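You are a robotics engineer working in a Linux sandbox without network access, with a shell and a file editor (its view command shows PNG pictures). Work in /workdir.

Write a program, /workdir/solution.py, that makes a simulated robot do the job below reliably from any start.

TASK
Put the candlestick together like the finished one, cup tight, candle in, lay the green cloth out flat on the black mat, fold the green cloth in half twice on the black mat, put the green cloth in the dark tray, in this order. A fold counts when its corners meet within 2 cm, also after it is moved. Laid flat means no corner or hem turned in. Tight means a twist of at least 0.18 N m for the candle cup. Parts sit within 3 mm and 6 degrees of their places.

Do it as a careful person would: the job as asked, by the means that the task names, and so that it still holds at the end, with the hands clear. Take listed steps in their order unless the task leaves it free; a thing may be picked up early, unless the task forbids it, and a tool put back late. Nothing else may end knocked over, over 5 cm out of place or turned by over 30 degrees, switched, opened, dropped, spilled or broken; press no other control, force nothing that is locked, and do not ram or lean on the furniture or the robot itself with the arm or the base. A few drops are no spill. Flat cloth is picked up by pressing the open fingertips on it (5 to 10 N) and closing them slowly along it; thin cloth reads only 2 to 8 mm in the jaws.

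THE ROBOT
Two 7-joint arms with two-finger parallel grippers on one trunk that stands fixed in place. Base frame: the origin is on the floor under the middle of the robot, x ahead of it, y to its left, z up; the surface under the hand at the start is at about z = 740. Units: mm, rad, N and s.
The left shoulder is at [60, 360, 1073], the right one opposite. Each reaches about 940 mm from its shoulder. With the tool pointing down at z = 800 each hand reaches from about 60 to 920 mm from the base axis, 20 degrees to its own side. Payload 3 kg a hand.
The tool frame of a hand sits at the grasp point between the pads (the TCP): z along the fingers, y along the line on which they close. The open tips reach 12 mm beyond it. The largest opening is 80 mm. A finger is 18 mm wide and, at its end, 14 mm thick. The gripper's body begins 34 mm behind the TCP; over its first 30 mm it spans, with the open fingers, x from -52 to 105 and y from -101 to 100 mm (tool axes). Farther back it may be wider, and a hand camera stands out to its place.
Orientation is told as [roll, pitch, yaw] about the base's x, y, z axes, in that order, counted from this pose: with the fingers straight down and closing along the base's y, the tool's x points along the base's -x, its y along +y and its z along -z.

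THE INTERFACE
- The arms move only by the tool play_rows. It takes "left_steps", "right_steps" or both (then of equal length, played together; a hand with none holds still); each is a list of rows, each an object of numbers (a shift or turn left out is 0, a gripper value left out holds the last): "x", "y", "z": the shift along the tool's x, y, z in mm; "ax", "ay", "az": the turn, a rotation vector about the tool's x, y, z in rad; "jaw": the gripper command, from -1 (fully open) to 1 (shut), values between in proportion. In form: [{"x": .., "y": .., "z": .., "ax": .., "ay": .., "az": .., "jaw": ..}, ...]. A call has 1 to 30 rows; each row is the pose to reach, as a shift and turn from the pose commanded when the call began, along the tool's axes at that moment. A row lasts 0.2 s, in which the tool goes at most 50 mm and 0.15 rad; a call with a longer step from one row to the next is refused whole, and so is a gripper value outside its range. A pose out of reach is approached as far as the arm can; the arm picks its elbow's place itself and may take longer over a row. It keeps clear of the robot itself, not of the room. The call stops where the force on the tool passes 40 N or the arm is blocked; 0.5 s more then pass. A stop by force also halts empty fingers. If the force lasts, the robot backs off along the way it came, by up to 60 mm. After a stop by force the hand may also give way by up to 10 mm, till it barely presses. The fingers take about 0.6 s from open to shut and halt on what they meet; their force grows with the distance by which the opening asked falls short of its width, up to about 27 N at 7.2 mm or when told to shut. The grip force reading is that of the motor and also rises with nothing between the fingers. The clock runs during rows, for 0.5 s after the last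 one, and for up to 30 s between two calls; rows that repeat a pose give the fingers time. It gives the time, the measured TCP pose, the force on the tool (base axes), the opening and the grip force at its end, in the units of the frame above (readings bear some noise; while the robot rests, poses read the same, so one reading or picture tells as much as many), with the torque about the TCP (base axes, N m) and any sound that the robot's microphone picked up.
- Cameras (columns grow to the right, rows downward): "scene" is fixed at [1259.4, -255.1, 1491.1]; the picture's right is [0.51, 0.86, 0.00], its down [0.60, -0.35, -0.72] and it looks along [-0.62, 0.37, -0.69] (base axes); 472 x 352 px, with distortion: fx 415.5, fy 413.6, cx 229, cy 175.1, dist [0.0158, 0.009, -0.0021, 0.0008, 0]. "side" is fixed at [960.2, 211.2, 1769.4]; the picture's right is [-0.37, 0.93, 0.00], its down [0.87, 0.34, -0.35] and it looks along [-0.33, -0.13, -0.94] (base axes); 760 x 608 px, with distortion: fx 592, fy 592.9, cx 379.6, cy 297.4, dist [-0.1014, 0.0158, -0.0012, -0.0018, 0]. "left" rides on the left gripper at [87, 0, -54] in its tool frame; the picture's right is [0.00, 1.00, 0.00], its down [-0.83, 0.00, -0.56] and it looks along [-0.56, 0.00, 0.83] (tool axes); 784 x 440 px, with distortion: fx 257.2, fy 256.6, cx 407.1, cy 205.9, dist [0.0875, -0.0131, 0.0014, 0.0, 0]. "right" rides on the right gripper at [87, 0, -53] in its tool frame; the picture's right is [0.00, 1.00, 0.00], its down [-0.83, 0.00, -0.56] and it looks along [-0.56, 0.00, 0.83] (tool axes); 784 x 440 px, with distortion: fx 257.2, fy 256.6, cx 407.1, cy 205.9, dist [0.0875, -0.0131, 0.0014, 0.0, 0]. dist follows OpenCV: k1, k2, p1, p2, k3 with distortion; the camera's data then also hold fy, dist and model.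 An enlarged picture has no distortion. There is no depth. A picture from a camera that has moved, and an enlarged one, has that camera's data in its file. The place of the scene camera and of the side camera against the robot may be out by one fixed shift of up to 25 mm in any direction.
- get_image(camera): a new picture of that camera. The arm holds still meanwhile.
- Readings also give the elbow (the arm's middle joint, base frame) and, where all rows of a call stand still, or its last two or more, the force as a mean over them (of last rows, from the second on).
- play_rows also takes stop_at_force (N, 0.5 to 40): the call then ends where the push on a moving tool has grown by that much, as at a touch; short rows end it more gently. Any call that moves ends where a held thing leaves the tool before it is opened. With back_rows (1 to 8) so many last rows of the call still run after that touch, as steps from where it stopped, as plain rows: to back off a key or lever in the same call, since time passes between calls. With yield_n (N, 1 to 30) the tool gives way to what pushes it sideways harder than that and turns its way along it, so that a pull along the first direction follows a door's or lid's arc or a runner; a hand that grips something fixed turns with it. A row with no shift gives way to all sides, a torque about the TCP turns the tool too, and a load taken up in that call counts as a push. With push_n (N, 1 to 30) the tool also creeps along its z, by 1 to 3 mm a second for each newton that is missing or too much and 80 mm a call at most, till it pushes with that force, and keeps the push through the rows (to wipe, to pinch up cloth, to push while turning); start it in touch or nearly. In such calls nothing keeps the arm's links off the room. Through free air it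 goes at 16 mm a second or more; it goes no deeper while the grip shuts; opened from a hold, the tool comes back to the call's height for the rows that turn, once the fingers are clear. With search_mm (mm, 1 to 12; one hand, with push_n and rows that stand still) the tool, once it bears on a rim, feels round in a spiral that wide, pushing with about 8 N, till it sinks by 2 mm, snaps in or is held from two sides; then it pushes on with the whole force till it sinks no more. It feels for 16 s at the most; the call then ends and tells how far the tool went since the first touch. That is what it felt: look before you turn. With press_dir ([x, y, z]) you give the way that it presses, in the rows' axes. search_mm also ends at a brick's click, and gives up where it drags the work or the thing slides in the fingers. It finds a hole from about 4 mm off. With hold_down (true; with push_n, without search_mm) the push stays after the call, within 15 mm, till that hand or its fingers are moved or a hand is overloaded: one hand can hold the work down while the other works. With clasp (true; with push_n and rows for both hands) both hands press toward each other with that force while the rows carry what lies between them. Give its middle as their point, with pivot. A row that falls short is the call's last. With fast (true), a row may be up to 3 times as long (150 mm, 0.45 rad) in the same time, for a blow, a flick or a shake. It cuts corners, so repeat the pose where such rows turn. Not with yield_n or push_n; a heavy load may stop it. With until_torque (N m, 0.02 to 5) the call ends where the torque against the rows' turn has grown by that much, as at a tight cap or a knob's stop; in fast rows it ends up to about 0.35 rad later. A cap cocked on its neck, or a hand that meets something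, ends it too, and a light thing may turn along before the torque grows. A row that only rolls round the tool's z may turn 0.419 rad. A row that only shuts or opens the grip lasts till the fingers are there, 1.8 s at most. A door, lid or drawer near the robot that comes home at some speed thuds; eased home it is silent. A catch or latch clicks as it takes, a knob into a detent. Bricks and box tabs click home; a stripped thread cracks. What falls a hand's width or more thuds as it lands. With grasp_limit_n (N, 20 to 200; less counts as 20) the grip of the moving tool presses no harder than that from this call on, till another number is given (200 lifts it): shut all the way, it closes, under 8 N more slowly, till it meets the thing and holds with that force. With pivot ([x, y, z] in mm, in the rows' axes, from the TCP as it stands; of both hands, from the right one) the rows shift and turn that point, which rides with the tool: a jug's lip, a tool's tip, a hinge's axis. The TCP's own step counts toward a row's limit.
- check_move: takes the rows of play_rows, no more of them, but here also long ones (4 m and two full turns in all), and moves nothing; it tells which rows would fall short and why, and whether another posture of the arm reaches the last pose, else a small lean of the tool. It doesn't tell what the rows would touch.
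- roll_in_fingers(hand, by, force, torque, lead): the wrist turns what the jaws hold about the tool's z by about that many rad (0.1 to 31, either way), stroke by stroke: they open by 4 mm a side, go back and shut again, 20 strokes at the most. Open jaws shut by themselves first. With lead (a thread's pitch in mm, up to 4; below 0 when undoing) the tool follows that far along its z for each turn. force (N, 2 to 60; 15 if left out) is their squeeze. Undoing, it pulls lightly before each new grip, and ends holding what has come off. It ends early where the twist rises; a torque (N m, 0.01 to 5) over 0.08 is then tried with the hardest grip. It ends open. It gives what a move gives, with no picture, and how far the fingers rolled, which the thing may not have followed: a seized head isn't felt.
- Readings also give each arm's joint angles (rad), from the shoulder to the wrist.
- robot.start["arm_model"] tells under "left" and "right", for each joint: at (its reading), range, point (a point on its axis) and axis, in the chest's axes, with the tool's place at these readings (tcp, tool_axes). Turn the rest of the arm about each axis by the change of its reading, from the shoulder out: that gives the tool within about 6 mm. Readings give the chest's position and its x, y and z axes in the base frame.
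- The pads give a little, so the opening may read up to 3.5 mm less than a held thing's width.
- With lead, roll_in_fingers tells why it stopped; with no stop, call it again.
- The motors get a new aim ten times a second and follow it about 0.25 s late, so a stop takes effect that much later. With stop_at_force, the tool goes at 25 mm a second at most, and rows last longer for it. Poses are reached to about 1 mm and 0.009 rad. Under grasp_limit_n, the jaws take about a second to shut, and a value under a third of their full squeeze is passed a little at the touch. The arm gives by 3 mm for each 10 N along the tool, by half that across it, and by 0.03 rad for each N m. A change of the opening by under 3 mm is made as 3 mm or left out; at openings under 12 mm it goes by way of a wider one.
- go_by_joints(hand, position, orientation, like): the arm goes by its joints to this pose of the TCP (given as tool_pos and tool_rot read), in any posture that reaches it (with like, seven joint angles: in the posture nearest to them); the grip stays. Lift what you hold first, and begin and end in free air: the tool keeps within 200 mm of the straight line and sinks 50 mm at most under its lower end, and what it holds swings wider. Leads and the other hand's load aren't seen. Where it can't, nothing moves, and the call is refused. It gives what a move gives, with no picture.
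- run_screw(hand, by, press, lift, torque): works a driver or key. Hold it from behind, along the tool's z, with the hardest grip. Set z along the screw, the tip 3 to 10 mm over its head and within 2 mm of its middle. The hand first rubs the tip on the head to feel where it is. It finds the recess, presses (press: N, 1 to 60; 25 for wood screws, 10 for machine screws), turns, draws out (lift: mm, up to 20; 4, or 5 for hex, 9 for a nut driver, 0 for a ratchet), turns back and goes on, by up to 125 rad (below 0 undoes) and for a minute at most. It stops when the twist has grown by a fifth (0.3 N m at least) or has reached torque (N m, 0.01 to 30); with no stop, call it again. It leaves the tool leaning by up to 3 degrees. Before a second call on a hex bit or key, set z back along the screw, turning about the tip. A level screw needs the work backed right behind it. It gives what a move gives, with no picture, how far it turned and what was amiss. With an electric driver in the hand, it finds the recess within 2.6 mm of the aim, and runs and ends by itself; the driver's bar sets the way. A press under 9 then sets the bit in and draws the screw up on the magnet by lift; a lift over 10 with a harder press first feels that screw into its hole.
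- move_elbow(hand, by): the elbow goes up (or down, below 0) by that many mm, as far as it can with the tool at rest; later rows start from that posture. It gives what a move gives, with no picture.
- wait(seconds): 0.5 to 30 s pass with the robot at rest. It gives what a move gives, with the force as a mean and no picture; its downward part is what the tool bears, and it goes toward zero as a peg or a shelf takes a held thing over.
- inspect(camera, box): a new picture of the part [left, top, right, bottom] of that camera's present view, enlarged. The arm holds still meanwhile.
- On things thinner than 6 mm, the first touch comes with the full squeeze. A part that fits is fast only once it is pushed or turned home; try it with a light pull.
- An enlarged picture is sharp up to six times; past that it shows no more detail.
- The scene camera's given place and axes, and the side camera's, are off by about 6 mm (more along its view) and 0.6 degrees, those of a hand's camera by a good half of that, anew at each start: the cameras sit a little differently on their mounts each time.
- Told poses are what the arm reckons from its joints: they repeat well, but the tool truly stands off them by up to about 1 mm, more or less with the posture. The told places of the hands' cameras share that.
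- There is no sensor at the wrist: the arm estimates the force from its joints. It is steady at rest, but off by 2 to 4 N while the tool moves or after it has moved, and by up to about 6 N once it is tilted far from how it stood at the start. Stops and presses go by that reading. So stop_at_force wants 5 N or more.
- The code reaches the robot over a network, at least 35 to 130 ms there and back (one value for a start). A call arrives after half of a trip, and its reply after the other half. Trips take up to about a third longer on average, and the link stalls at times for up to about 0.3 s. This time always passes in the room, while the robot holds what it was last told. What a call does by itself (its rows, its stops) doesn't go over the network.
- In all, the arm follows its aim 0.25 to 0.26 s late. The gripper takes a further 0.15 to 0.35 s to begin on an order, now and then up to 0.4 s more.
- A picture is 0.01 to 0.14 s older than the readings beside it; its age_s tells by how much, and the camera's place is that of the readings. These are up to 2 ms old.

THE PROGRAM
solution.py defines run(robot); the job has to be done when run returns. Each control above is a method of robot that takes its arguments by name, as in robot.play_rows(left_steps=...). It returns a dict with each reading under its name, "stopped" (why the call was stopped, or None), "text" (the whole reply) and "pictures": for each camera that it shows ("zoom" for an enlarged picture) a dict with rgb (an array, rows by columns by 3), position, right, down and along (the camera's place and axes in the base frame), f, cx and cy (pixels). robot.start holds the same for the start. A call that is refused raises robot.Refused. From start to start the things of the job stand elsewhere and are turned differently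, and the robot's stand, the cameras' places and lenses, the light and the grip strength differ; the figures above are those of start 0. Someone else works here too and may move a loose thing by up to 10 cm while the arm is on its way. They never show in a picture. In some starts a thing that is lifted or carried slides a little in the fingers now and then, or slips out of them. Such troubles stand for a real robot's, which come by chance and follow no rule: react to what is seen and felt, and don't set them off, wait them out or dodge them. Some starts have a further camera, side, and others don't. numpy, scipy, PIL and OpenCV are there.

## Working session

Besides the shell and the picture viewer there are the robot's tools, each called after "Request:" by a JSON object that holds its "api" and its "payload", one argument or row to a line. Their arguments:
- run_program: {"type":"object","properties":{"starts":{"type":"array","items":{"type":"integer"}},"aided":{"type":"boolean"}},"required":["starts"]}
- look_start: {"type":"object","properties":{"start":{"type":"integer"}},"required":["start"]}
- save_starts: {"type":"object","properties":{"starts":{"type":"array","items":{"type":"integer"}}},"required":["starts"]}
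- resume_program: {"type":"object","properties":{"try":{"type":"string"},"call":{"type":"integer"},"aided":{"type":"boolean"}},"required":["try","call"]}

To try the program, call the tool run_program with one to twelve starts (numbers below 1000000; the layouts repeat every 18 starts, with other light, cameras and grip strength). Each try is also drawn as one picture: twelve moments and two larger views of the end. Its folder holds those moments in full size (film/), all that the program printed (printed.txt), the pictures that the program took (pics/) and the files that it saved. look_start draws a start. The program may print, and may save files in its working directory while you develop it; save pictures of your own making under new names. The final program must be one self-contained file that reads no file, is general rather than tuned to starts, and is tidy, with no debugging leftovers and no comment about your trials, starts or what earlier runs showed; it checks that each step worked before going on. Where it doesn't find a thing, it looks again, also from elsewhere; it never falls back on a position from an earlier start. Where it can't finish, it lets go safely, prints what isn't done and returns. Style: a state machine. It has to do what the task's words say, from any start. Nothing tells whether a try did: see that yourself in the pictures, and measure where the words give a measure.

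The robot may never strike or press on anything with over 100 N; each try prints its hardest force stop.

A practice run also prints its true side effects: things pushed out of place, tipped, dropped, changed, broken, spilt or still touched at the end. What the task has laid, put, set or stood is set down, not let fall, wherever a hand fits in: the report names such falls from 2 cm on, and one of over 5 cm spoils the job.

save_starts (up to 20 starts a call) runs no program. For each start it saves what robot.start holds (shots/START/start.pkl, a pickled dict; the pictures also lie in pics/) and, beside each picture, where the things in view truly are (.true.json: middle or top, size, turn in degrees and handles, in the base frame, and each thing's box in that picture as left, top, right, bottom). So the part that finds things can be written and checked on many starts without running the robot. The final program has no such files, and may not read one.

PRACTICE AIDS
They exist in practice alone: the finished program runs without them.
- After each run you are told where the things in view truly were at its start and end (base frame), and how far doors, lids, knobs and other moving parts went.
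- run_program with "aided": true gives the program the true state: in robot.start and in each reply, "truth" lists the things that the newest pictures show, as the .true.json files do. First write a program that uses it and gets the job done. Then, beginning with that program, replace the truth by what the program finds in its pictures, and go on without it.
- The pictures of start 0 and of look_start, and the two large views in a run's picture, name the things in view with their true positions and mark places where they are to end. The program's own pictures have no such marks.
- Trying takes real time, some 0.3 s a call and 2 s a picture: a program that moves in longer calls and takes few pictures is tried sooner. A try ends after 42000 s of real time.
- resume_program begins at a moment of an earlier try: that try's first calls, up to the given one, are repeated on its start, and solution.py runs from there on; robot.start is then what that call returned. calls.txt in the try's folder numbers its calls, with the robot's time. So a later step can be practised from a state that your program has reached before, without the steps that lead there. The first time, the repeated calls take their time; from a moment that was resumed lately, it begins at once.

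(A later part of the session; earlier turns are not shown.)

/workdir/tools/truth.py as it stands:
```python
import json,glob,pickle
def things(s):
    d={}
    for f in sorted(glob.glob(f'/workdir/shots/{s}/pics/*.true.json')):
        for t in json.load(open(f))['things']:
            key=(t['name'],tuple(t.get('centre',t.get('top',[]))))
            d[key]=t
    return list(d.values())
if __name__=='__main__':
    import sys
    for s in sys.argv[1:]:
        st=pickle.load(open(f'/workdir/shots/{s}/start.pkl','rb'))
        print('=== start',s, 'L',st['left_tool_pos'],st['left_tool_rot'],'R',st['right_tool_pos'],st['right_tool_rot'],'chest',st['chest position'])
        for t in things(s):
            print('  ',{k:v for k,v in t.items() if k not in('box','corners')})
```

```bash
cd /workdir && python3 -c "
import pickle,cv2,numpy as np
for cam in ['side','scene']:
  ims=[]
  for s in range(18):
    st=pickle.load(open(f'shots/{s}/start.pkl','rb'))
    p=st['pictures'].get(cam)
    if p is None: im=np.zeros((400,500,3),np.uint8)
    else:
        print(s,cam,p['rgb'].shape,p['position'],p['along'],p['f'],p['dist'])
        im=cv2.resize(p['rgb'][:,:,::-1],(500,400),interpolation=cv2.INTER_AREA)
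    im=im.copy();cv2.putText(im,str(s),(5,25),0,0.8,(0,255,255),2)
    ims.append(im)
  for k in range(2):
    cv2.imwrite(f'view/all_{cam}{k}.png',np.vstack([np.hstack(ims[9*k+i*3:9*k+i*3+3]) for i in range(3)]))
for s in range(18):
    st=pickle.load(open(f'shots/{s}/start.pkl','rb'))
    for cam in ['left','right']:
        p=st['pictures'][cam];print(s,cam,p['rgb'].shape,p['position'],p['along'],p['f'],p['dist'])
"
```

```text
0 side (608, 760, 3) [ 960.2  211.2 1769.4] [-0.3278 -0.1291 -0.9359] 592.0 [-0.1014  0.0158 -0.0012 -0.0018  0.    ]
1 side (608, 760, 3) [ 477.7  221.8 1820.1] [ 0.1508 -0.1463 -0.9777] 637.1 [-0.1014  0.0158 -0.0012 -0.0018  0.    ]
2 side (608, 760, 3) [ 437.3  199.  1808.1] [ 0.204  -0.1445 -0.9682] 623.9 [-0.1014  0.0158 -0.0012 -0.0018  0.    ]
3 side (608, 760, 3) [ 732.7  303.  1829.2] [-0.1014 -0.1326 -0.986 ] 492.2 [-0.1014  0.0158 -0.0012 -0.0018  0.    ]
4 side (608, 760, 3) [ 584.   255.6 1825.7] [ 0.0404 -0.1632 -0.9858] 600.0 [-0.1014  0.0158 -0.0012 -0.0018  0.    ]
5 side (608, 760, 3) [ 845.   219.1 1796.3] [-0.2046 -0.1395 -0.9689] 539.9 [-0.1014  0.0158 -0.0012 -0.0018  0.    ]
6 side (608, 760, 3) [ 646.4  237.  1826.9] [-0.0446 -0.134  -0.99  ] 515.6 [-0.1014  0.0158 -0.0012 -0.0018  0.    ]
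7 side (608, 760, 3) [ 623.1  240.4 1823.2] [-0.0203 -0.1446 -0.9893] 540.1 [-0.1014  0.0158 -0.0012 -0.0018  0.    ]
8 side (608, 760, 3) [ 913.9  202.2 1791.6] [-0.2902 -0.1233 -0.949 ] 570.9 [-0.1014  0.0158 -0.0012 -0.0018  0.    ]
9 side (608, 760, 3) [ 563.3   80.6 1824.9] [ 0.0512  0.0132 -0.9986] 698.9 [-0.1014  0.0158 -0.0012 -0.0018  0.    ]
10 side (608, 760, 3) [ 539.3  -34.6 1991.9] [ 0.0657  0.0701 -0.9954] 605.5 [-0.1014  0.0158 -0.0012 -0.0018  0.    ]
11 side (608, 760, 3) [1195.3 -165.3 2262.1] [-0.3812  0.0196 -0.9243] 668.8 [-0.1014  0.0158 -0.0012 -0.0018  0.    ]
12 side (608, 760, 3) [ 907.9  207.  1798.1] [-0.2889 -0.1211 -0.9497] 571.3 [-0.1014  0.0158 -0.0012 -0.0018  0.    ]
13 side (608, 760, 3) [ 804.2  -41.8 2009.4] [-0.1318  0.0987 -0.9863] 701.7 [-0.1014  0.0158 -0.0012 -0.0018  0.    ]
14 side (608, 760, 3) [ 772.2   24.  1816.3] [-0.1132  0.0238 -0.9933] 625.7 [-0.1014  0.0158 -0.0012 -0.0018  0.    ]
15 side (608, 760, 3) [ 686.6 -322.3 1965.3] [-0.084   0.3106 -0.9468] 655.3 [-0.1014  0.0158 -0.0012 -0.0018  0.    ]
16 side (608, 760, 3) [ 866.2  548.4 2081.4] [-0.1531 -0.3198 -0.935 ] 657.9 [-0.1014  0.0158 -0.0012 -0.0018  0.    ]
17 side (608, 760, 3) [ 994.   202.6 2141.3] [-0.2678 -0.0893 -0.9593] 753.2 [-0.1014  0.0158 -0.0012 -0.0018  0.    ]
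0 scene (352, 472, 3) [1259.4 -255.1 1491.1] [-0.6203  0.3654 -0.6941] 415.5 [ 0.0158  0.009  -0.0021  0.0008  0.    ]
1 scene (352, 472, 3) [1147.1 -155.4 1657.1] [-0.4864  0.2527 -0.8364] 390.0 [ 0.0158  0.009  -0.0021  0.0008  0.    ]
2 scene (352, 472, 3) [1084.2  558.  1583.4] [-0.4094 -0.4428 -0.7977] 315.8 [ 0.0158  0.009  -0.0021  0.0008  0.    ]
3 scene (352, 472, 3) [1302.6  550.9 1452.9] [-0.6514 -0.3574 -0.6693] 377.9 [ 0.0158  0.009  -0.0021  0.0008  0.    ]
4 scene (352, 472, 3) [1156.8  232.5 1673.5] [-0.4989 -0.1408 -0.8551] 416.6 [ 0.0158  0.009  -0.0021  0.0008  0.    ]
5 scene (352, 472, 3) [1124.7 -504.9 1381.5] [-0.4924  0.6038 -0.6269] 395.3 [ 0.0158  0.009  -0.0021  0.0008  0.    ]
6 scene (352, 472, 3) [ 813.9 -514.9 1582.6] [-0.1701  0.582  -0.7952] 362.4 [ 0.0158  0.009  -0.0021  0.0008  0.    ]
7 scene (352, 472, 3) [1088.   660.1 1490.5] [-0.4297 -0.5435 -0.7211] 313.9 [ 0.0158  0.009  -0.0021  0.0008  0.    ]
8 scene (352, 472, 3) [1107.   756.7 1356.4] [-0.4761 -0.6425 -0.6004] 331.5 [ 0.0158  0.009  -0.0021  0.0008  0.    ]
9 scene (352, 472, 3) [1247.6  313.8 1566.7] [-0.5974 -0.23   -0.7682] 391.4 [ 0.0158  0.009  -0.0021  0.0008  0.    ]
10 scene (352, 472, 3) [1345.1   37.9 1730.1] [-0.6233 -0.0608 -0.7796] 389.1 [ 0.0158  0.009  -0.0021  0.0008  0.    ]
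11 scene (352, 472, 3) [1548.    62.9 1523.2] [-0.7852 -0.0892 -0.6128] 355.0 [ 0.0158  0.009  -0.0021  0.0008  0.    ]
12 scene (352, 472, 3) [1136.  1036.6 1613.4] [-0.3706 -0.6927 -0.6188] 462.5 [ 0.0158  0.009  -0.0021  0.0008  0.    ]
13 scene (352, 472, 3) [1354.1    3.4 1749.2] [-0.6041 -0.0681 -0.794 ] 360.4 [ 0.0158  0.009  -0.0021  0.0008  0.    ]
14 scene (352, 472, 3) [ 915.1  839.3 1383.4] [-0.2804 -0.7326 -0.6202] 319.0 [ 0.0158  0.009  -0.0021  0.0008  0.    ]
15 scene (352, 472, 3) [1434.3  170.5 1607.7] [-0.7112 -0.144  -0.6881] 413.6 [ 0.0158  0.009  -0.0021  0.0008  0.    ]
16 scene (352, 472, 3) [1154.7 -349.  1531.2] [-0.525   0.4205 -0.74  ] 405.4 [ 0.0158  0.009  -0.0021  0.0008  0.    ]
17 scene (352, 472, 3) [1223.9  -16.7 1633.8] [-0.5815  0.1243 -0.804 ] 403.2 [ 0.0158  0.009  -0.0021  0.0008  0.    ]
0 left (440, 784, 3) [ 460.2  179.6 1133.9] [ 5.627e-01  4.000e-04 -8.267e-01] 257.2 [ 0.0875 -0.0131  0.0014  0.      0.    ]
0 right (440, 784, 3) [ 483.8 -224.9 1119.1] [ 5.620e-01  2.000e-04 -8.272e-01] 257.2 [ 0.0875 -0.0131  0.0014  0.      0.    ]
1 left (440, 784, 3) [ 416.9  237.7 1036.9] [ 0.5619 -0.0012 -0.8272] 257.2 [ 0.0875 -0.0131  0.0014  0.      0.    ]
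1 right (440, 784, 3) [ 532.7 -228.6 1065.3] [ 0.5626 -0.0018 -0.8267] 257.2 [ 0.0875 -0.0131  0.0014  0.      0.    ]
2 left (440, 784, 3) [ 444.6  264.1 1047. ] [ 0.5625  0.0015 -0.8268] 257.2 [ 0.0875 -0.0131  0.0014  0.      0.    ]
2 right (440, 784, 3) [ 573.5 -225.6 1121.3] [ 5.617e-01  8.000e-04 -8.273e-01] 257.2 [ 0.0875 -0.0131  0.0014  0.      0.    ]
3 left (440, 784, 3) [ 513.2  357.4 1080. ] [ 5.630e-01  2.000e-04 -8.265e-01] 257.2 [ 0.0875 -0.0131  0.0014  0.      0.    ]
3 right (440, 784, 3) [ 583.3 -147.7 1116.4] [ 5.623e-01 -3.000e-04 -8.269e-01] 257.2 [ 0.0875 -0.0131  0.0014  0.      0.    ]
4 left (440, 784, 3) [ 542.   208.9 1058.7] [ 0.5616 -0.0015 -0.8274] 257.2 [ 0.0875 -0.0131  0.0014  0.      0.    ]
4 right (440, 784, 3) [ 469.9 -251.4 1126. ] [ 5.622e-01 -7.000e-04 -8.270e-01] 257.2 [ 0.0875 -0.0131  0.0014  0.      0.    ]
5 left (440, 784, 3) [ 563.   241.3 1135.9] [ 0.5629 -0.     -0.8266] 257.2 [ 0.0875 -0.0131  0.0014  0.      0.    ]
5 right (440, 784, 3) [ 519.2 -247.2 1112. ] [ 0.5615 -0.     -0.8274] 257.2 [ 0.0875 -0.0131  0.0014  0.      0.    ]
6 left (440, 784, 3) [ 457.4  266.7 1087.4] [ 0.5605 -0.003  -0.8281] 257.2 [ 0.0875 -0.0131  0.0014  0.      0.    ]
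6 right (440, 784, 3) [ 505.9 -312.3 1054.5] [ 0.5632 -0.0013 -0.8263] 257.2 [ 0.0875 -0.0131  0.0014  0.      0.    ]
7 left (440, 784, 3) [ 559.5  227.2 1142.3] [ 5.623e-01  5.000e-04 -8.269e-01] 257.2 [ 0.0875 -0.0131  0.0014  0.      0.    ]
7 right (440, 784, 3) [ 514.4 -264.6 1133.7] [ 5.618e-01 -4.000e-04 -8.273e-01] 257.2 [ 0.0875 -0.0131  0.0014  0.      0.    ]
8 left (440, 784, 3) [ 504.8  168.1 1037.1] [ 5.621e-01  3.000e-04 -8.271e-01] 257.2 [ 0.0875 -0.0131  0.0014  0.      0.    ]
8 right (440, 784, 3) [ 515.8 -305.3 1127.7] [ 5.619e-01  2.000e-04 -8.272e-01] 257.2 [ 0.0875 -0.0131  0.0014  0.      0.    ]
9 left (440, 784, 3) [ 390.6  202.9 1068.3] [ 0.5631 -0.001  -0.8264] 257.2 [ 0.0875 -0.0131  0.0014  0.      0.    ]
9 right (440, 784, 3) [ 467.9 -239.  1111.7] [ 0.5652 -0.0016 -0.825 ] 257.2 [ 0.0875 -0.0131  0.0014  0.      0.    ]
10 left (440, 784, 3) [ 384.   206.7 1080.8] [ 0.563  -0.0009 -0.8264] 257.2 [ 0.0875 -0.0131  0.0014  0.      0.    ]
10 right (440, 784, 3) [ 271.9 -655.3 1084. ] [ 0.5655 -0.0026 -0.8247] 257.2 [ 0.0875 -0.0131  0.0014  0.      0.    ]
11 left (440, 784, 3) [ 492.1  224.1 1143.8] [ 5.617e-01  2.000e-04 -8.273e-01] 257.2 [ 0.0875 -0.0131  0.0014  0.      0.    ]
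11 right (440, 784, 3) [ 364.4 -734.1 1063. ] [ 5.625e-01 -8.000e-04 -8.268e-01] 257.2 [ 0.0875 -0.0131  0.0014  0.      0.    ]
12 left (440, 784, 3) [ 402.   215.6 1043.6] [ 0.5626 -0.0021 -0.8268] 257.2 [ 0.0875 -0.0131  0.0014  0.      0.    ]
12 right (440, 784, 3) [ 513.8 -328.5 1103.9] [ 0.5624 -0.0021 -0.8269] 257.2 [ 0.0875 -0.0131  0.0014  0.      0.    ]
13 left (440, 784, 3) [ 565.5  199.  1061.3] [ 0.5618 -0.0014 -0.8273] 257.2 [ 0.0875 -0.0131  0.0014  0.      0.    ]
13 right (440, 784, 3) [ 365.1 -732.8 1047.1] [ 5.617e-01 -8.000e-04 -8.274e-01] 257.2 [ 0.0875 -0.0131  0.0014  0.      0.    ]
14 left (440, 784, 3) [ 469.3  170.3 1088.9] [ 5.620e-01 -1.000e-04 -8.271e-01] 257.2 [ 0.0875 -0.0131  0.0014  0.      0.    ]
14 right (440, 784, 3) [ 436.  -264.6 1137.4] [ 5.626e-01 -1.000e-04 -8.267e-01] 257.2 [ 0.0875 -0.0131  0.0014  0.      0.    ]
15 left (440, 784, 3) [ 393.1  198.8 1138.4] [ 0.5627  0.0012 -0.8267] 257.2 [ 0.0875 -0.0131  0.0014  0.      0.    ]
15 right (440, 784, 3) [ 274.7 -652.4 1082.8] [ 0.5632  0.0012 -0.8264] 257.2 [ 0.0875 -0.0131  0.0014  0.      0.    ]
16 left (440, 784, 3) [ 539.   273.9 1107.5] [ 5.630e-01  5.000e-04 -8.265e-01] 257.2 [ 0.0875 -0.0131  0.0014  0.      0.    ]
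16 right (440, 784, 3) [ 403.4 -223.5 1119.6] [ 5.635e-01 -3.000e-04 -8.261e-01] 257.2 [ 0.0875 -0.0131  0.0014  0.      0.    ]
17 left (440, 784, 3) [ 524.5  244.9 1042.3] [ 5.626e-01 -6.000e-04 -8.267e-01] 257.2 [ 0.0875 -0.0131  0.0014  0.      0.    ]
17 right (440, 784, 3) [ 542.6 -264.3 1048.3] [ 0.5608 -0.0019 -0.828 ] 257.2 [ 0.0875 -0.0131  0.0014  0.      0.    ]
```

View /workdir/view/all_side0.png

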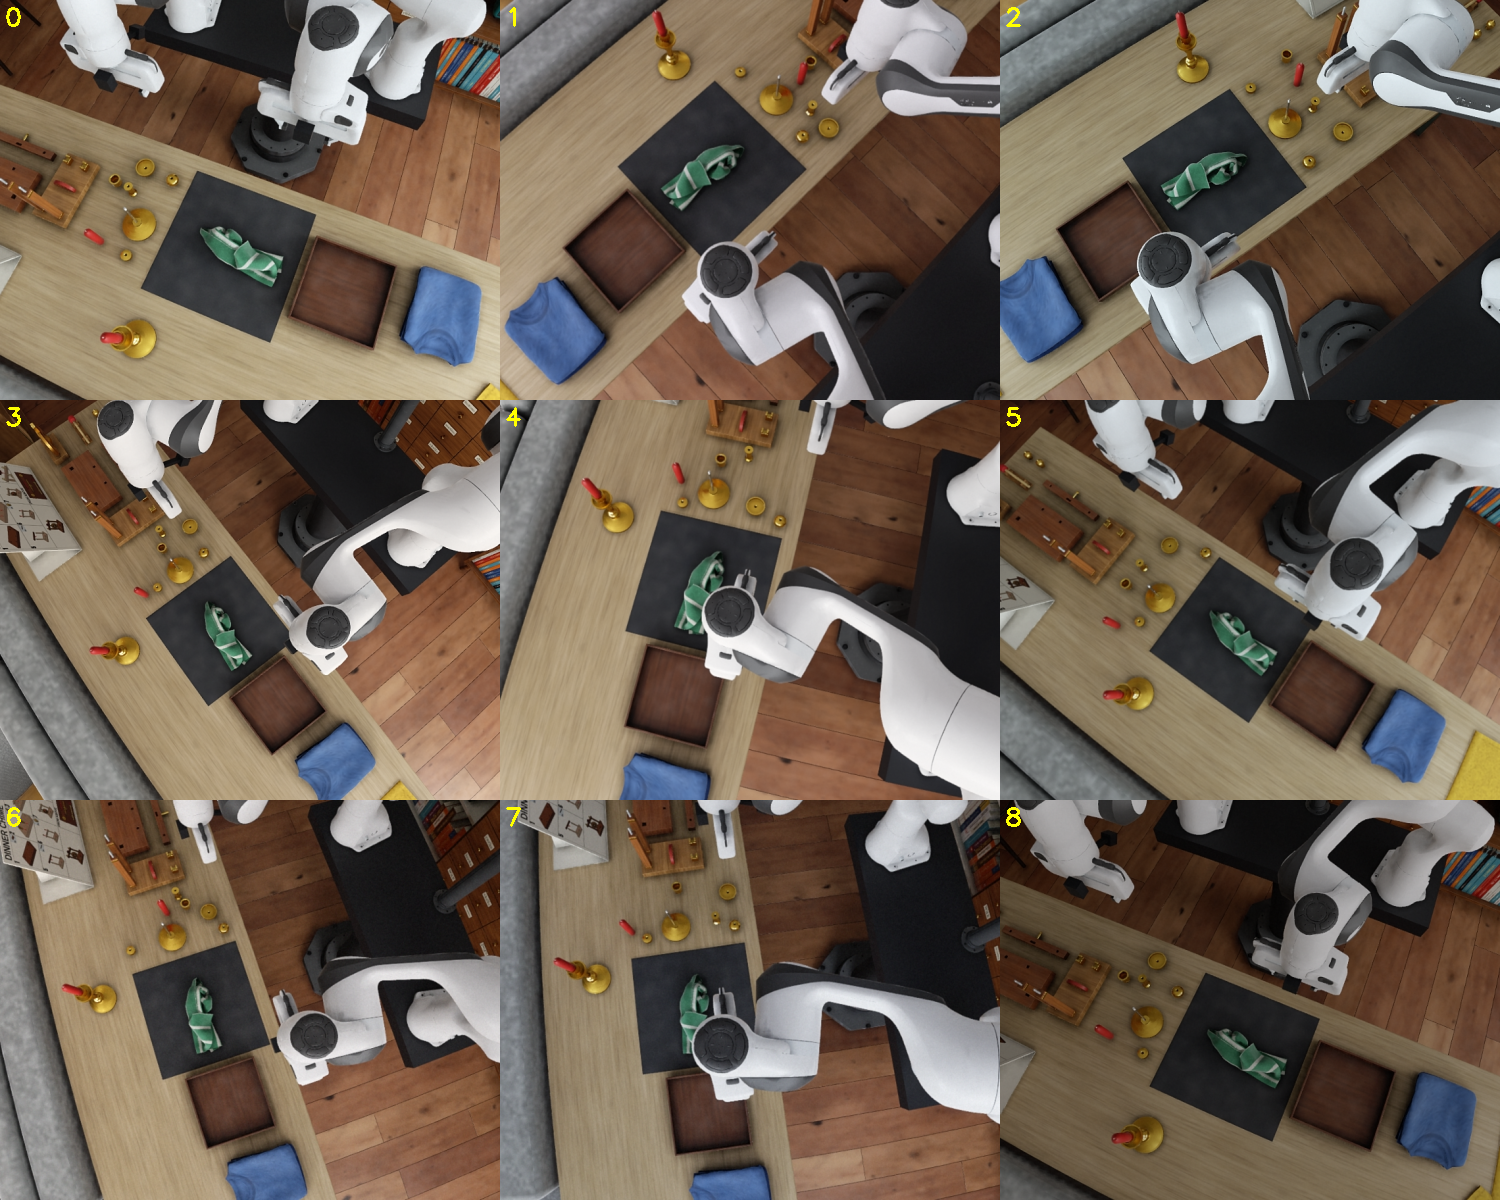

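View /workdir/view/all_side1.png

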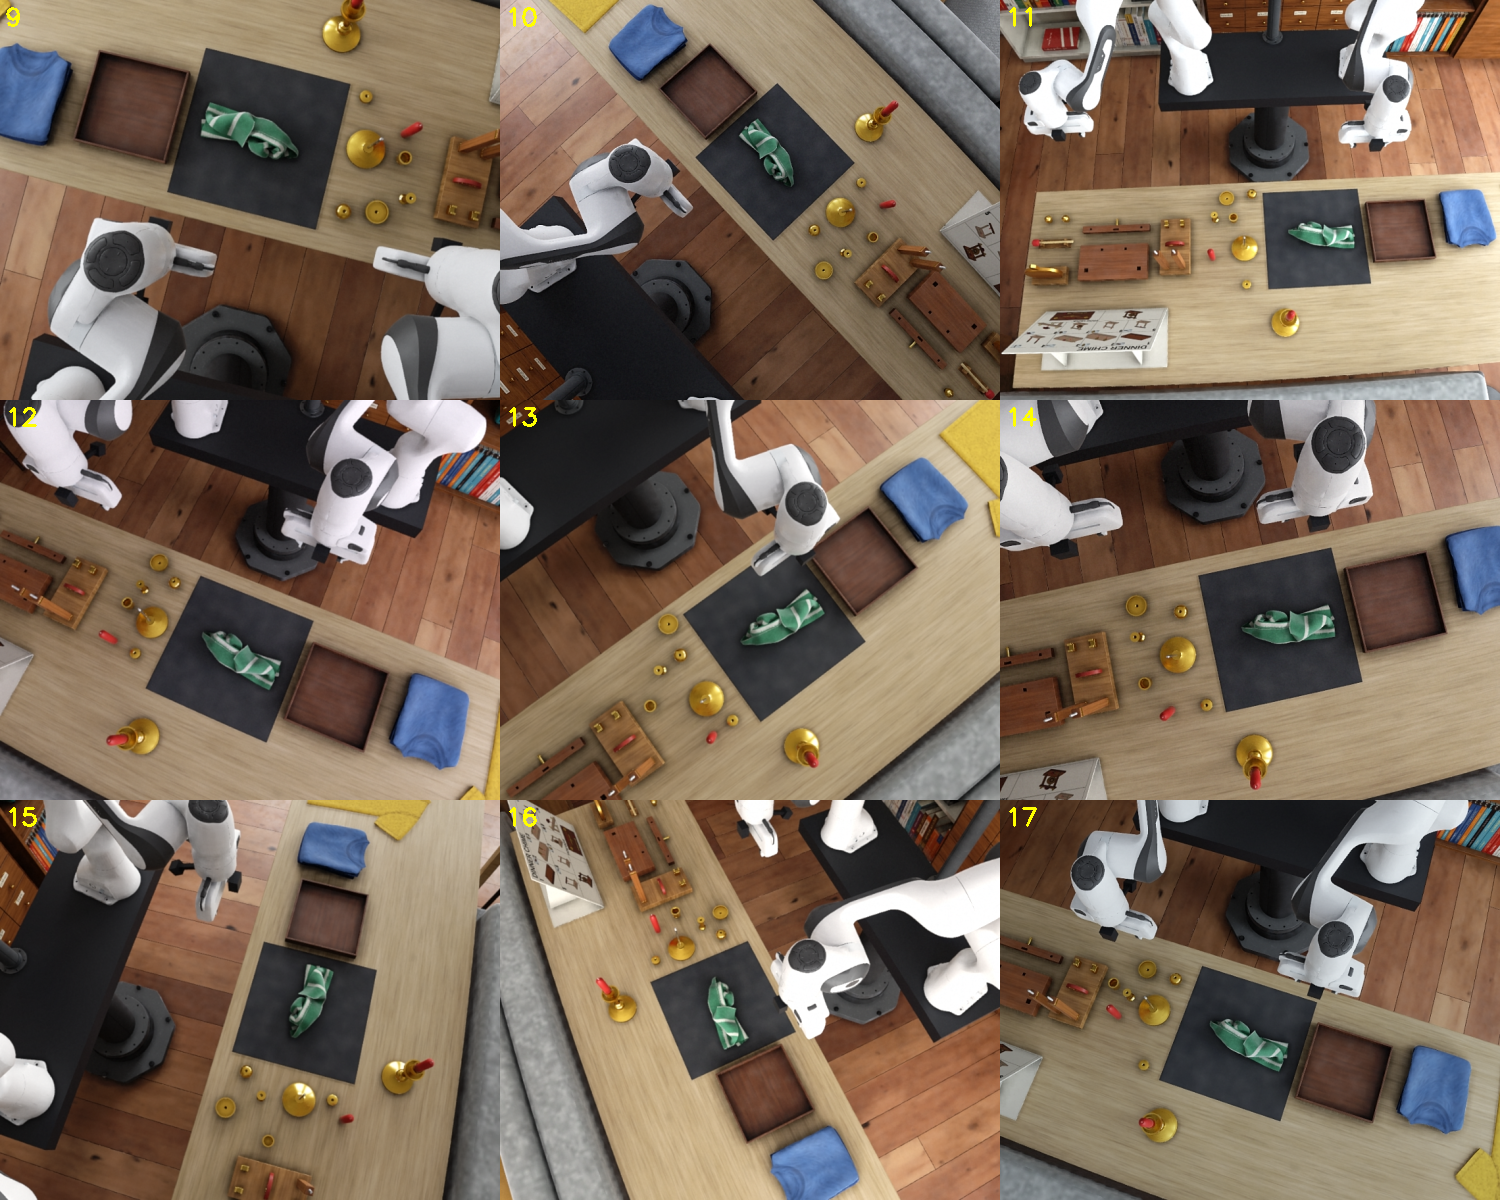

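```bash
cd /workdir && python3 -c "
import sys; sys.path.insert(0,'tools')
from truth import things
import pickle
for s in range(18):
    st=pickle.load(open(f'shots/{s}/start.pkl','rb'))
    print('==',s,'L',st['left_tool_pos'],'R',st['right_tool_pos'],st['right_tool_rot'], st['chest position'])
    o=[]
    for t in things(s):
        if t['name']=='green cloth': o.append('cloth %s oc %s'%(t['centre'],[[int(x) for x in c] for c in t['own_corners']]))
        elif 'top' in t: o.append('%s %s %s %s'%(t['name'],[int(x) for x in t['top']],t['size'],t['yaw']))
        elif t['name'] in('mallet rest','red crest','dark tray'): pass
        else: o.append('%s %s'%(t['name'].split()[-1],[int(x) for x in t['centre']])+('' if t['tilt']==0 else ' tilt %s'%t['tilt']))
    print('; '.join(o))
"
```

```text
== 0 L [546.9, 179.5, 1081.0] R [570.5, -224.9, 1065.3] [0.0, 0.002, -0.002] [0.2, 0.1, 1073.1]
foot [786, -171, 810]; ball [637, -140, 753]; stem [710, -231, 765]; collar [877, -162, 748]; pan [631, -229, 748]; candle [869, -250, 790]; cup [701, -284, 758]; cloth [759.0, 109.0, 764.0] oc [[753, 122, 743], [726, 14, 744], [723, 123, 762], [767, 234, 743]]; black mat [760, 90, 742] [356.0, 356.0] -90.0; dark tray [755, 400, 745] [212.0, 212.0] -90.0; post [850, -382, 857]; post [850, -438, 857]; block [775, -410, 751]
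== 1 L [503.3, 237.9, 984.0] R [618.8, -228.7, 1012.2] [0.0, 0.0, 0.0] [-0.0, 0.1, 1072.9]
foot [778, -172, 810]; ball [650, -143, 753]; stem [687, -214, 765]; collar [905, -156, 748]; pan [618, -211, 748]; candle [770, -260, 790]; cup [784, -311, 758]; cloth [759.0, 109.0, 764.0] oc [[753, 122, 743], [726, 15, 744], [723, 123, 762], [767, 234, 743]]; black mat [760, 90, 742] [356.0, 356.0] -90.0; dark tray [755, 400, 745] [212.0, 212.0] -90.0; post [850, -382, 857]; post [850, -438, 857]; block [775, -410, 751]
== 2 L [531.1, 264.3, 994.3] R [660.4, -225.8, 1067.4] [0.0, 0.0, 0.0] [-0.1, -0.0, 1073.0]
foot [761, -153, 810]; ball [630, -135, 753]; stem [751, -245, 765]; collar [903, -138, 748]; pan [645, -265, 748]; candle [841, -257, 790]; cup [920, -277, 758]; cloth [759.0, 109.0, 764.0] oc [[753, 122, 743], [726, 14, 744], [723, 123, 762], [767, 234, 743]]; black mat [760, 90, 742] [356.0, 356.0] -90.0; dark tray [755, 400, 745] [212.0, 212.0] -90.0; post [850, -382, 857]; post [850, -438, 857]
== 3 L [599.8, 357.1, 1027.2] R [669.9, -147.7, 1062.7] [0.0, 0.0, -0.002] [-0.1, -0.1, 1073.0]
foot [750, -54, 810]; ball [649, -52, 753]; stem [724, -203, 765]; collar [846, -50, 748]; pan [632, -159, 748]; candle [894, -57, 790]; cup [754, -148, 758]; cloth [759.0, 209.0, 764.0] oc [[753, 222, 743], [726, 114, 744], [723, 223, 762], [767, 334, 743]]; black mat [760, 190, 742] [356.0, 356.0] -90.0; dark tray [755, 500, 745] [212.0, 212.0] -90.0; post [850, -282, 857]; post [850, -338, 857]
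== 4 L [628.7, 208.8, 1005.8] R [556.5, -251.7, 1071.9] [0.0, 0.0, -0.002] [-0.1, -0.2, 1072.9]
foot [802, -175, 810]; ball [597, -134, 753]; stem [730, -310, 765]; collar [882, -125, 748]; pan [675, -161, 748]; candle [907, -193, 790]; cup [805, -271, 758]; cloth [759.0, 109.0, 764.0] oc [[753, 122, 743], [726, 14, 744], [723, 123, 762], [767, 234, 743]]; black mat [760, 90, 742] [356.0, 356.0] -90.0; dark tray [755, 400, 745] [212.0, 212.0] -90.0; post [850, -382, 857]; post [850, -438, 857]
== 5 L [649.5, 241.4, 1083.2] R [605.8, -247.2, 1058.1] [0.0, 0.0, -0.002] [0.1, 0.1, 1072.9]
foot [792, -161, 810]; ball [597, -129, 753]; stem [744, -265, 765]; collar [886, -165, 748]; pan [641, -238, 748]; candle [935, -218, 790]; cup [819, -266, 758]; cloth [759.0, 109.0, 764.0] oc [[753, 122, 743], [726, 14, 744], [723, 123, 762], [767, 234, 743]]; black mat [760, 90, 742] [356.0, 356.0] -90.0; dark tray [755, 400, 745] [212.0, 212.0] -90.0; post [850, -382, 857]; post [850, -438, 857]; block [775, -410, 751]
== 6 L [544.0, 266.3, 1034.1] R [592.6, -312.6, 1000.9] [0.0, -0.002, -0.002] [0.2, 0.1, 1072.9]
foot [776, -167, 810]; ball [605, -139, 753]; stem [718, -300, 765]; collar [921, -166, 748]; pan [635, -209, 748]; candle [770, -255, 790]; cup [700, -254, 758]; cloth [759.0, 109.0, 764.0] oc [[753, 122, 743], [726, 14, 744], [723, 123, 762], [767, 234, 743]]; black mat [760, 90, 742] [356.0, 356.0] -90.0; dark tray [755, 400, 745] [212.0, 212.0] -90.0; post [850, -382, 857]; block [775, -410, 751]; post [850, -438, 857]
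== 7 L [646.2, 227.4, 1089.8] R [601.0, -264.9, 1079.7] [0.0, 0.0, 0.0] [0.1, 0.0, 1073.0]
foot [788, -171, 810]; ball [604, -146, 753]; stem [658, -173, 765]; collar [881, -145, 748]; pan [611, -259, 748]; candle [929, -175, 790]; cup [768, -292, 758]; cloth [759.0, 109.0, 764.0] oc [[753, 122, 743], [726, 14, 744], [723, 123, 762], [767, 234, 743]]; black mat [760, 90, 742] [356.0, 356.0] -90.0; dark tray [755, 400, 745] [212.0, 212.0] -90.0; post [850, -382, 857]; post [850, -438, 857]; block [775, -410, 751]
== 8 L [591.4, 168.0, 984.3] R [602.6, -305.4, 1074.0] [0.0, 0.0, 0.0] [-0.0, -0.0, 1073.1]
foot [783, -178, 810]; ball [670, -135, 753]; stem [682, -235, 765]; collar [867, -145, 748]; pan [607, -235, 748]; candle [861, -258, 790]; cup [692, -297, 758]; cloth [759.0, 109.0, 764.0] oc [[753, 122, 743], [726, 14, 744], [723, 123, 762], [767, 234, 743]]; black mat [760, 90, 742] [356.0, 356.0] -90.0; dark tray [755, 400, 745] [212.0, 212.0] -90.0; post [850, -382, 857]; post [850, -438, 857]
== 9 L [476.9, 203.0, 1015.7] R [554.6, -239.0, 1058.2] [0.0, -0.002, 0.0] [-0.1, -0.1, 1073.0]
foot [794, -161, 810]; ball [637, -141, 753]; stem [701, -277, 765]; collar [916, -132, 748]; pan [655, -218, 748]; candle [854, -245, 790]; cup [791, -249, 758]; cloth [759.0, 109.0, 764.0] oc [[753, 122, 743], [726, 14, 744], [723, 123, 762], [767, 234, 743]]; black mat [760, 90, 742] [356.0, 356.0] -90.0; dark tray [755, 400, 745] [212.0, 212.0] -90.0; post [850, -382, 857]; post [850, -438, 857]; block [775, -410, 751]
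== 10 L [470.5, 206.8, 1028.1] R [358.6, -655.6, 1030.6] [0.0, -0.002, -0.002] [-0.1, 0.1, 1073.0]
foot [795, -171, 810]; ball [695, -153, 753]; stem [716, -269, 765]; collar [907, -149, 748]; pan [631, -262, 748]; candle [909, -249, 790]; cup [810, -291, 758]; cloth [759.0, 109.0, 764.0] oc [[753, 122, 743], [726, 15, 744], [723, 123, 762], [767, 234, 743]]; black mat [760, 90, 742] [356.0, 356.0] -90.0; dark tray [755, 400, 745] [212.0, 212.0] -90.0; finial [655, -815, 759]; beam [686, -625, 749]
== 11 L [578.8, 224.2, 1091.5] R [450.9, -734.2, 1009.2] [-0.002, -0.002, 0.0] [-0.1, 0.1, 1072.9]
foot [790, -166, 810]; ball [588, -130, 753]; stem [677, -268, 765]; collar [921, -164, 748]; pan [601, -223, 748]; candle [821, -280, 790]; cup [684, -201, 758]; cloth [759.0, 109.0, 764.0] oc [[753, 122, 743], [726, 14, 744], [723, 123, 762], [767, 234, 743]]; black mat [760, 90, 742] [356.0, 356.0] -90.0; dark tray [755, 400, 745] [212.0, 212.0] -90.0; finial [655, -815, 759]; finial [655, -880, 759]; beam [686, -625, 749]; stand [745, -850, 752]; mallet [745, -850, 764] tilt 2
== 12 L [488.5, 215.4, 990.8] R [600.3, -328.8, 1050.0] [0.0, 0.0, -0.002] [0.0, 0.0, 1072.9]
foot [766, -157, 810]; ball [634, -148, 753]; stem [685, -225, 765]; collar [865, -158, 748]; pan [594, -220, 748]; candle [857, -235, 790]; cup [746, -240, 758]; cloth [759.0, 109.0, 764.0] oc [[753, 122, 743], [726, 14, 744], [723, 123, 762], [767, 234, 743]]; black mat [760, 90, 742] [356.0, 356.0] -90.0; dark tray [755, 400, 745] [212.0, 212.0] -90.0; post [850, -382, 857]; post [850, -438, 857]; block [775, -410, 751]
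== 13 L [652.1, 199.1, 1008.7] R [451.8, -733.0, 994.0] [0.0, 0.0, 0.0] [0.2, -0.0, 1073.0]
foot [804, -170, 810]; ball [669, -159, 753]; stem [671, -225, 765]; collar [891, -147, 748]; pan [581, -137, 748]; candle [891, -212, 790]; cup [733, -297, 758]; cloth [759.0, 109.0, 764.0] oc [[753, 122, 743], [726, 14, 744], [723, 123, 762], [767, 234, 743]]; black mat [760, 90, 742] [356.0, 356.0] -90.0; dark tray [755, 400, 745] [212.0, 212.0] -90.0; finial [655, -815, 759]; finial [655, -880, 759]; beam [686, -625, 749]; stand [745, -850, 752]; mallet [745, -850, 764] tilt 2
== 14 L [555.9, 170.2, 1036.3] R [522.7, -264.6, 1083.5] [0.0, 0.0, 0.0] [0.2, 0.0, 1072.9]
foot [772, -181, 810]; ball [666, -151, 753]; stem [707, -270, 765]; collar [910, -134, 748]; pan [627, -261, 748]; candle [906, -226, 790]; cup [825, -272, 758]; cloth [759.0, 109.0, 764.0] oc [[753, 122, 743], [726, 14, 744], [723, 123, 762], [767, 234, 743]]; black mat [760, 90, 742] [356.0, 356.0] -90.0; dark tray [755, 400, 745] [212.0, 212.0] -90.0; post [850, -382, 857]; post [850, -438, 857]
== 15 L [479.8, 198.8, 1085.2] R [361.3, -652.5, 1029.3] [0.0, 0.0, 0.0] [-0.0, -0.1, 1073.1]
foot [796, -171, 810]; ball [636, -135, 753]; stem [693, -192, 765]; collar [886, -150, 748]; pan [608, -246, 748]; candle [927, -194, 790]; cup [741, -300, 758]; cloth [759.0, 109.0, 764.0] oc [[753, 122, 743], [726, 15, 744], [723, 123, 762], [767, 234, 743]]; black mat [760, 90, 742] [356.0, 356.0] -90.0; dark tray [755, 400, 745] [212.0, 212.0] -90.0; finial [655, -815, 759]; beam [686, -625, 749]
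== 16 L [625.7, 274.0, 1054.8] R [489.7, -223.5, 1066.2] [0.0, 0.0, -0.002] [0.2, -0.1, 1072.9]
foot [798, -161, 810]; ball [655, -146, 753]; stem [701, -208, 765]; collar [894, -153, 748]; pan [622, -227, 748]; candle [846, -262, 790]; cup [765, -287, 758]; cloth [759.0, 109.0, 764.0] oc [[753, 122, 743], [726, 14, 744], [723, 123, 762], [767, 234, 743]]; black mat [760, 90, 742] [356.0, 356.0] -90.0; dark tray [755, 400, 745] [212.0, 212.0] -90.0; post [850, -382, 857]
== 17 L [611.1, 245.1, 990.0] R [629.1, -264.5, 994.3] [0.0, 0.0, -0.002] [-0.2, -0.2, 1073.1]
foot [754, -175, 810]; ball [647, -148, 753]; stem [739, -258, 765]; collar [915, -144, 748]; pan [646, -239, 748]; candle [804, -272, 790]; cup [722, -312, 758]; cloth [759.0, 109.0, 764.0] oc [[753, 122, 743], [726, 14, 744], [723, 123, 762], [767, 234, 743]]; black mat [760, 90, 742] [356.0, 356.0] -90.0; dark tray [755, 400, 745] [212.0, 212.0] -90.0; post [850, -382, 857]; post [850, -438, 857]; block [775, -410, 751]
```

```bash
cd /workdir && cat > solution.py <<'EOF'
import numpy as np, cv2, time, pickle
from scipy.spatial.transform import Rotation as Rot
R0=np.diag([-1.,1,-1])
def rot_of(rpy): return Rot.from_euler('xyz',rpy).as_matrix()@R0
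def rpy_of(R): return Rot.from_matrix(R@R0).as_euler('xyz')
class Bot:
    def __init__(s,robot):
        s.r=robot; s.last=robot.start
    def pose(s,h): return np.array(s.last[h+'_tool_pos'],float),rot_of(s.last[h+'_tool_rot'])
    def rows(s,h,p,R,step=45,jaw=None):
        p0,R0_=s.pose(h)
        d=R0_.T@(np.array(p,float)-p0); rv=Rot.from_matrix(R0_.T@R).as_rotvec()
        n=max(1,int(np.ceil(max(np.linalg.norm(d)/step,np.linalg.norm(rv)/0.14))))
        out=[]
        for i in range(1,n+1):
            a=i/n
            r=dict(zip(('x','y','z','ax','ay','az'),map(float,np.r_[d*a,rv*a])))
            if jaw is not None: r['jaw']=jaw
            out.append(r)
        return out
    def move(s,h,p,R,step=45,jaw=None,**k):
        s.last=s.r.play_rows(**{h+'_steps':s.rows(h,p,R,step,jaw)},**k)
        q,Q=s.pose(h)
        print('move',h,np.round(p,1),'->',q,np.round(rpy_of(Q),3),s.last['stopped'],s.last['clock'],list(s.last.get('pictures',{})))
        return s.last
def run(robot):
    b=Bot(robot)
    t=time.time()
    r=robot.inspect(camera='side',box=[130,460,270,570]); print(r['text']); print({k:v for k,v in r['pictures']['zoom'].items() if k!='rgb'},r['pictures']['zoom']['rgb'].shape)
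    b.move('left',[600,350,1080],rot_of([0,0,0]))
    print(b.last['text'])
    b.move('right',[760,-200,1020],rot_of([0,0,0]))
    r=robot.get_image(camera='right'); print(r['text'])
    r=robot.inspect(camera='right',box=[300,0,520,160]); print({k:v for k,v in r['pictures']['zoom'].items() if k!='rgb'},r['pictures']['zoom']['rgb'].shape)
    b.move('right',[760,-200,1020],rot_of([0,0.6,0]))
    r=robot.get_image(camera='right')
    b.move('right',[600,-250,1080],rot_of([0,0,0]))
    b.move('left',[800,100,950],rot_of([0,-0.6,0]))
    r=robot.get_image(camera='left')
    b.move('left',[850,100,880],rot_of([0,-0.8,-0.2]))
    r=robot.get_image(camera='left')
    print(time.time()-t)
EOF
```

```text
(no output)
```

Request:
{"api": "run_program", "payload": {
  "starts": [0],
  "aided": true
}}

```text
start 0: the program ran to its end; ended at 14 s after 12 calls; force stops 0; side effects: none; picture: runs/002_start0/film.png
truly, at the start (base frame, mm): candlestick foot middle [786.0, -171.0, 810.0], turned -88.0 degrees; brass ball middle [637.0, -140.0, 753.0], turned -65.0 degrees; brass stem middle [710.0, -231.0, 765.0], turned -103.0 degrees; brass collar middle [877.0, -162.0, 748.0], turned -92.0 degrees; drip pan middle [631.0, -229.0, 748.0], turned -99.0 degrees; red candle middle [869.0, -250.0, 790.0], turned -60.0 degrees; candle cup middle [701.0, -284.0, 758.0], turned 167.0 degrees; green cloth middle [759.0, 109.0, 764.0], its own corners [[753.0, 122.0, 743.0], [726.0, 14.0, 744.0], [723.0, 123.0, 762.0], [767.0, 234.0, 743.0]], 20% lying open; black mat top [760.0, 90.0, 742.0], turned -90.0 degrees; dark tray top [755.0, 400.0, 745.0], turned -90.0 degrees; mallet rest middle [700.0, -382.0, 768.0], turned -90.0 degrees; mallet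 rest middle [700.0, -438.0, 768.0], turned -90.0 degrees; gong post middle [850.0, -382.0, 857.0], turned -90.0 degrees; red crest middle [772.0, -410.0, 771.0], turned -90.0 degrees; gong post middle [850.0, -438.0, 857.0], turned -90.0 degrees; drilled parts block middle [775.0, -410.0, 751.0], turned -90.0 degrees
truly, at the end (base frame, mm): candlestick foot middle [786.0, -171.0, 810.0], turned -88.0 degrees; brass ball middle [637.0, -140.0, 753.0], turned -65.0 degrees; brass stem middle [710.0, -231.0, 765.0], turned -103.0 degrees; brass collar middle [877.0, -162.0, 748.0], turned -92.0 degrees; drip pan middle [631.0, -229.0, 748.0], turned -99.0 degrees; red candle middle [869.0, -250.0, 790.0], turned -60.0 degrees; candle cup middle [701.0, -284.0, 758.0], turned 167.0 degrees; green cloth middle [759.0, 109.0, 764.0], its own corners [[753.0, 122.0, 743.0], [726.0, 14.0, 744.0], [723.0, 123.0, 762.0], [767.0, 234.0, 743.0]], 20% lying open; black mat top [760.0, 90.0, 742.0], turned -90.0 degrees; dark tray top [755.0, 400.0, 745.0], turned -90.0 degrees; finished candlestick middle [1055.0, -40.0, 863.0], turned -90.0 degrees; dark tray middle [755.0, 400.0, 752.0], turned -90.0 degrees; mallet rest middle [700.0, -382.0, 768.0], turned -90.0 degrees; gong post middle [850.0, -382.0, 857.0], turned -90.0 degrees; mallet rest middle [700.0, -438.0, 768.0], turned -90.0 degrees; red crest middle [772.0, -410.0, 771.0], turned -90.0 degrees
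5.08 times; it has an f, cx and cy of its own
{'position': array([ 960.2,  211.2, 1769.4]), 'right': array([-0.3665,  0.9304,  0.    ]), 'down': array([ 0.8707,  0.343 , -0.3523]), 'along': array([-0.3278, -0.1291, -0.9359]), 'f': 3006.8, 'cx': 1319.9, 'cy': -834.3, 'age_s': 0.091} (607, 760, 3)
move left [ 600  350 1080] -> [ 599.4  349.3 1080. ] [ 0.     0.    -0.002] None 2.3 []
clock: 2.3
left_tool_pos: [599.4, 349.3, 1080.0]
left_tool_rot: [0.0, 0.0, -0.002]
left_ft_force: [1.4, 1.4, -1.9]
left_torque: [0.05, 0.4, -0.16]
left_width: 80.1
left_gripper_force: 0.0
left_joint angles: [0.096, -0.031, -0.077, 2.082, -0.003, 1.089, 0.021]
left_elbow: [133.1, 359.0, 1391.0]
right_tool_pos: [570.7, -224.6, 1065.3]
right_tool_rot: [0.0, 0.002, -0.002]
right_ft_force: [1.1, 0.1, 2.5]
right_torque: [0.01, 0.17, -0.07]
right_width: 80.1
right_gripper_force: 0.0
right_joint angles: [0.176, -0.051, 0.082, 2.143, 0.005, 1.049, 0.257]
right_elbow: [124.0, -342.0, 1393.0]
left joints allow a turn about the tool's z of: [3.665, -1.92]
chest position: [0.2, 0.1, 1073.1]
chest axes: [[1.0, 0.0, 0.0], [0.0, 1.0, 0.0], [0.0, 0.0, 1.0]]
move right [ 760 -200 1020] -> [ 759.5 -199.7 1020.6] [0.    0.003 0.   ] None 3.9 []
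taken
{'position': array([ 673.3, -199.6, 1073.9]), 'right': array([3.e-04, 1.e+00, 1.e-04]), 'down': array([ 8.284e-01, -4.000e-04,  5.601e-01]), 'along': array([ 5.601e-01, -1.000e-04, -8.284e-01]), 'f': 748.4, 'cx': 383.8, 'cy': 575.1, 'age_s': 0.042} (443, 784, 3)
move right [ 760 -200 1020] -> [ 758.2 -200.5 1019.2] [-0.002  0.332 -0.002] None 5.5 []
move right [ 600 -250 1080] -> [ 600.5 -249.2 1080.1] [0.003 0.003 0.002] None 8.4 []
move left [800 100 950] -> [800.9 102.7 950.5] [-0.002 -0.597  0.002] None 11.4 []
move left [850 100 880] -> [850.2  98.5 879.9] [ 0.003 -0.805 -0.199] None 13.5 []
60.52312183380127
```

```bash
cd /workdir && ls -R runs/002_start0; cat runs/002_start0/calls.txt; ls runs
```

```text
runs/002_start0:
calls.txt
film
film.png
pics
printed.txt
solution.py

runs/002_start0/film:
00_0s.png
01_0s.png
02_5s.png
03_5s.png
04_5s.png
05_5s.png
06_11s.png
07_11s.png
08_11s.png
09_11s.png
10_14s.png
11_14s.png

runs/002_start0/pics:
000_left.json
000_left.png
000_right.json
000_right.png
000_scene.json
000_scene.png
000_side.json
000_side.png
001_zoom.json
001_zoom.png
004_right.json
004_right.png
005_zoom.json
005_zoom.png
008_right.json
008_right.png
012_left.json
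012_left.png
014_left.json
014_left.png
1 0.1 s inspect
2 2.3 s play_rows
3 3.9 s play_rows
4 3.9 s get_image
5 4.0 s inspect
6 5.5 s play_rows
7 5.6 s get_image
8 8.4 s play_rows
9 11.4 s play_rows
10 11.5 s get_image
11 13.5 s play_rows
12 13.5 s get_image
002_start0
```

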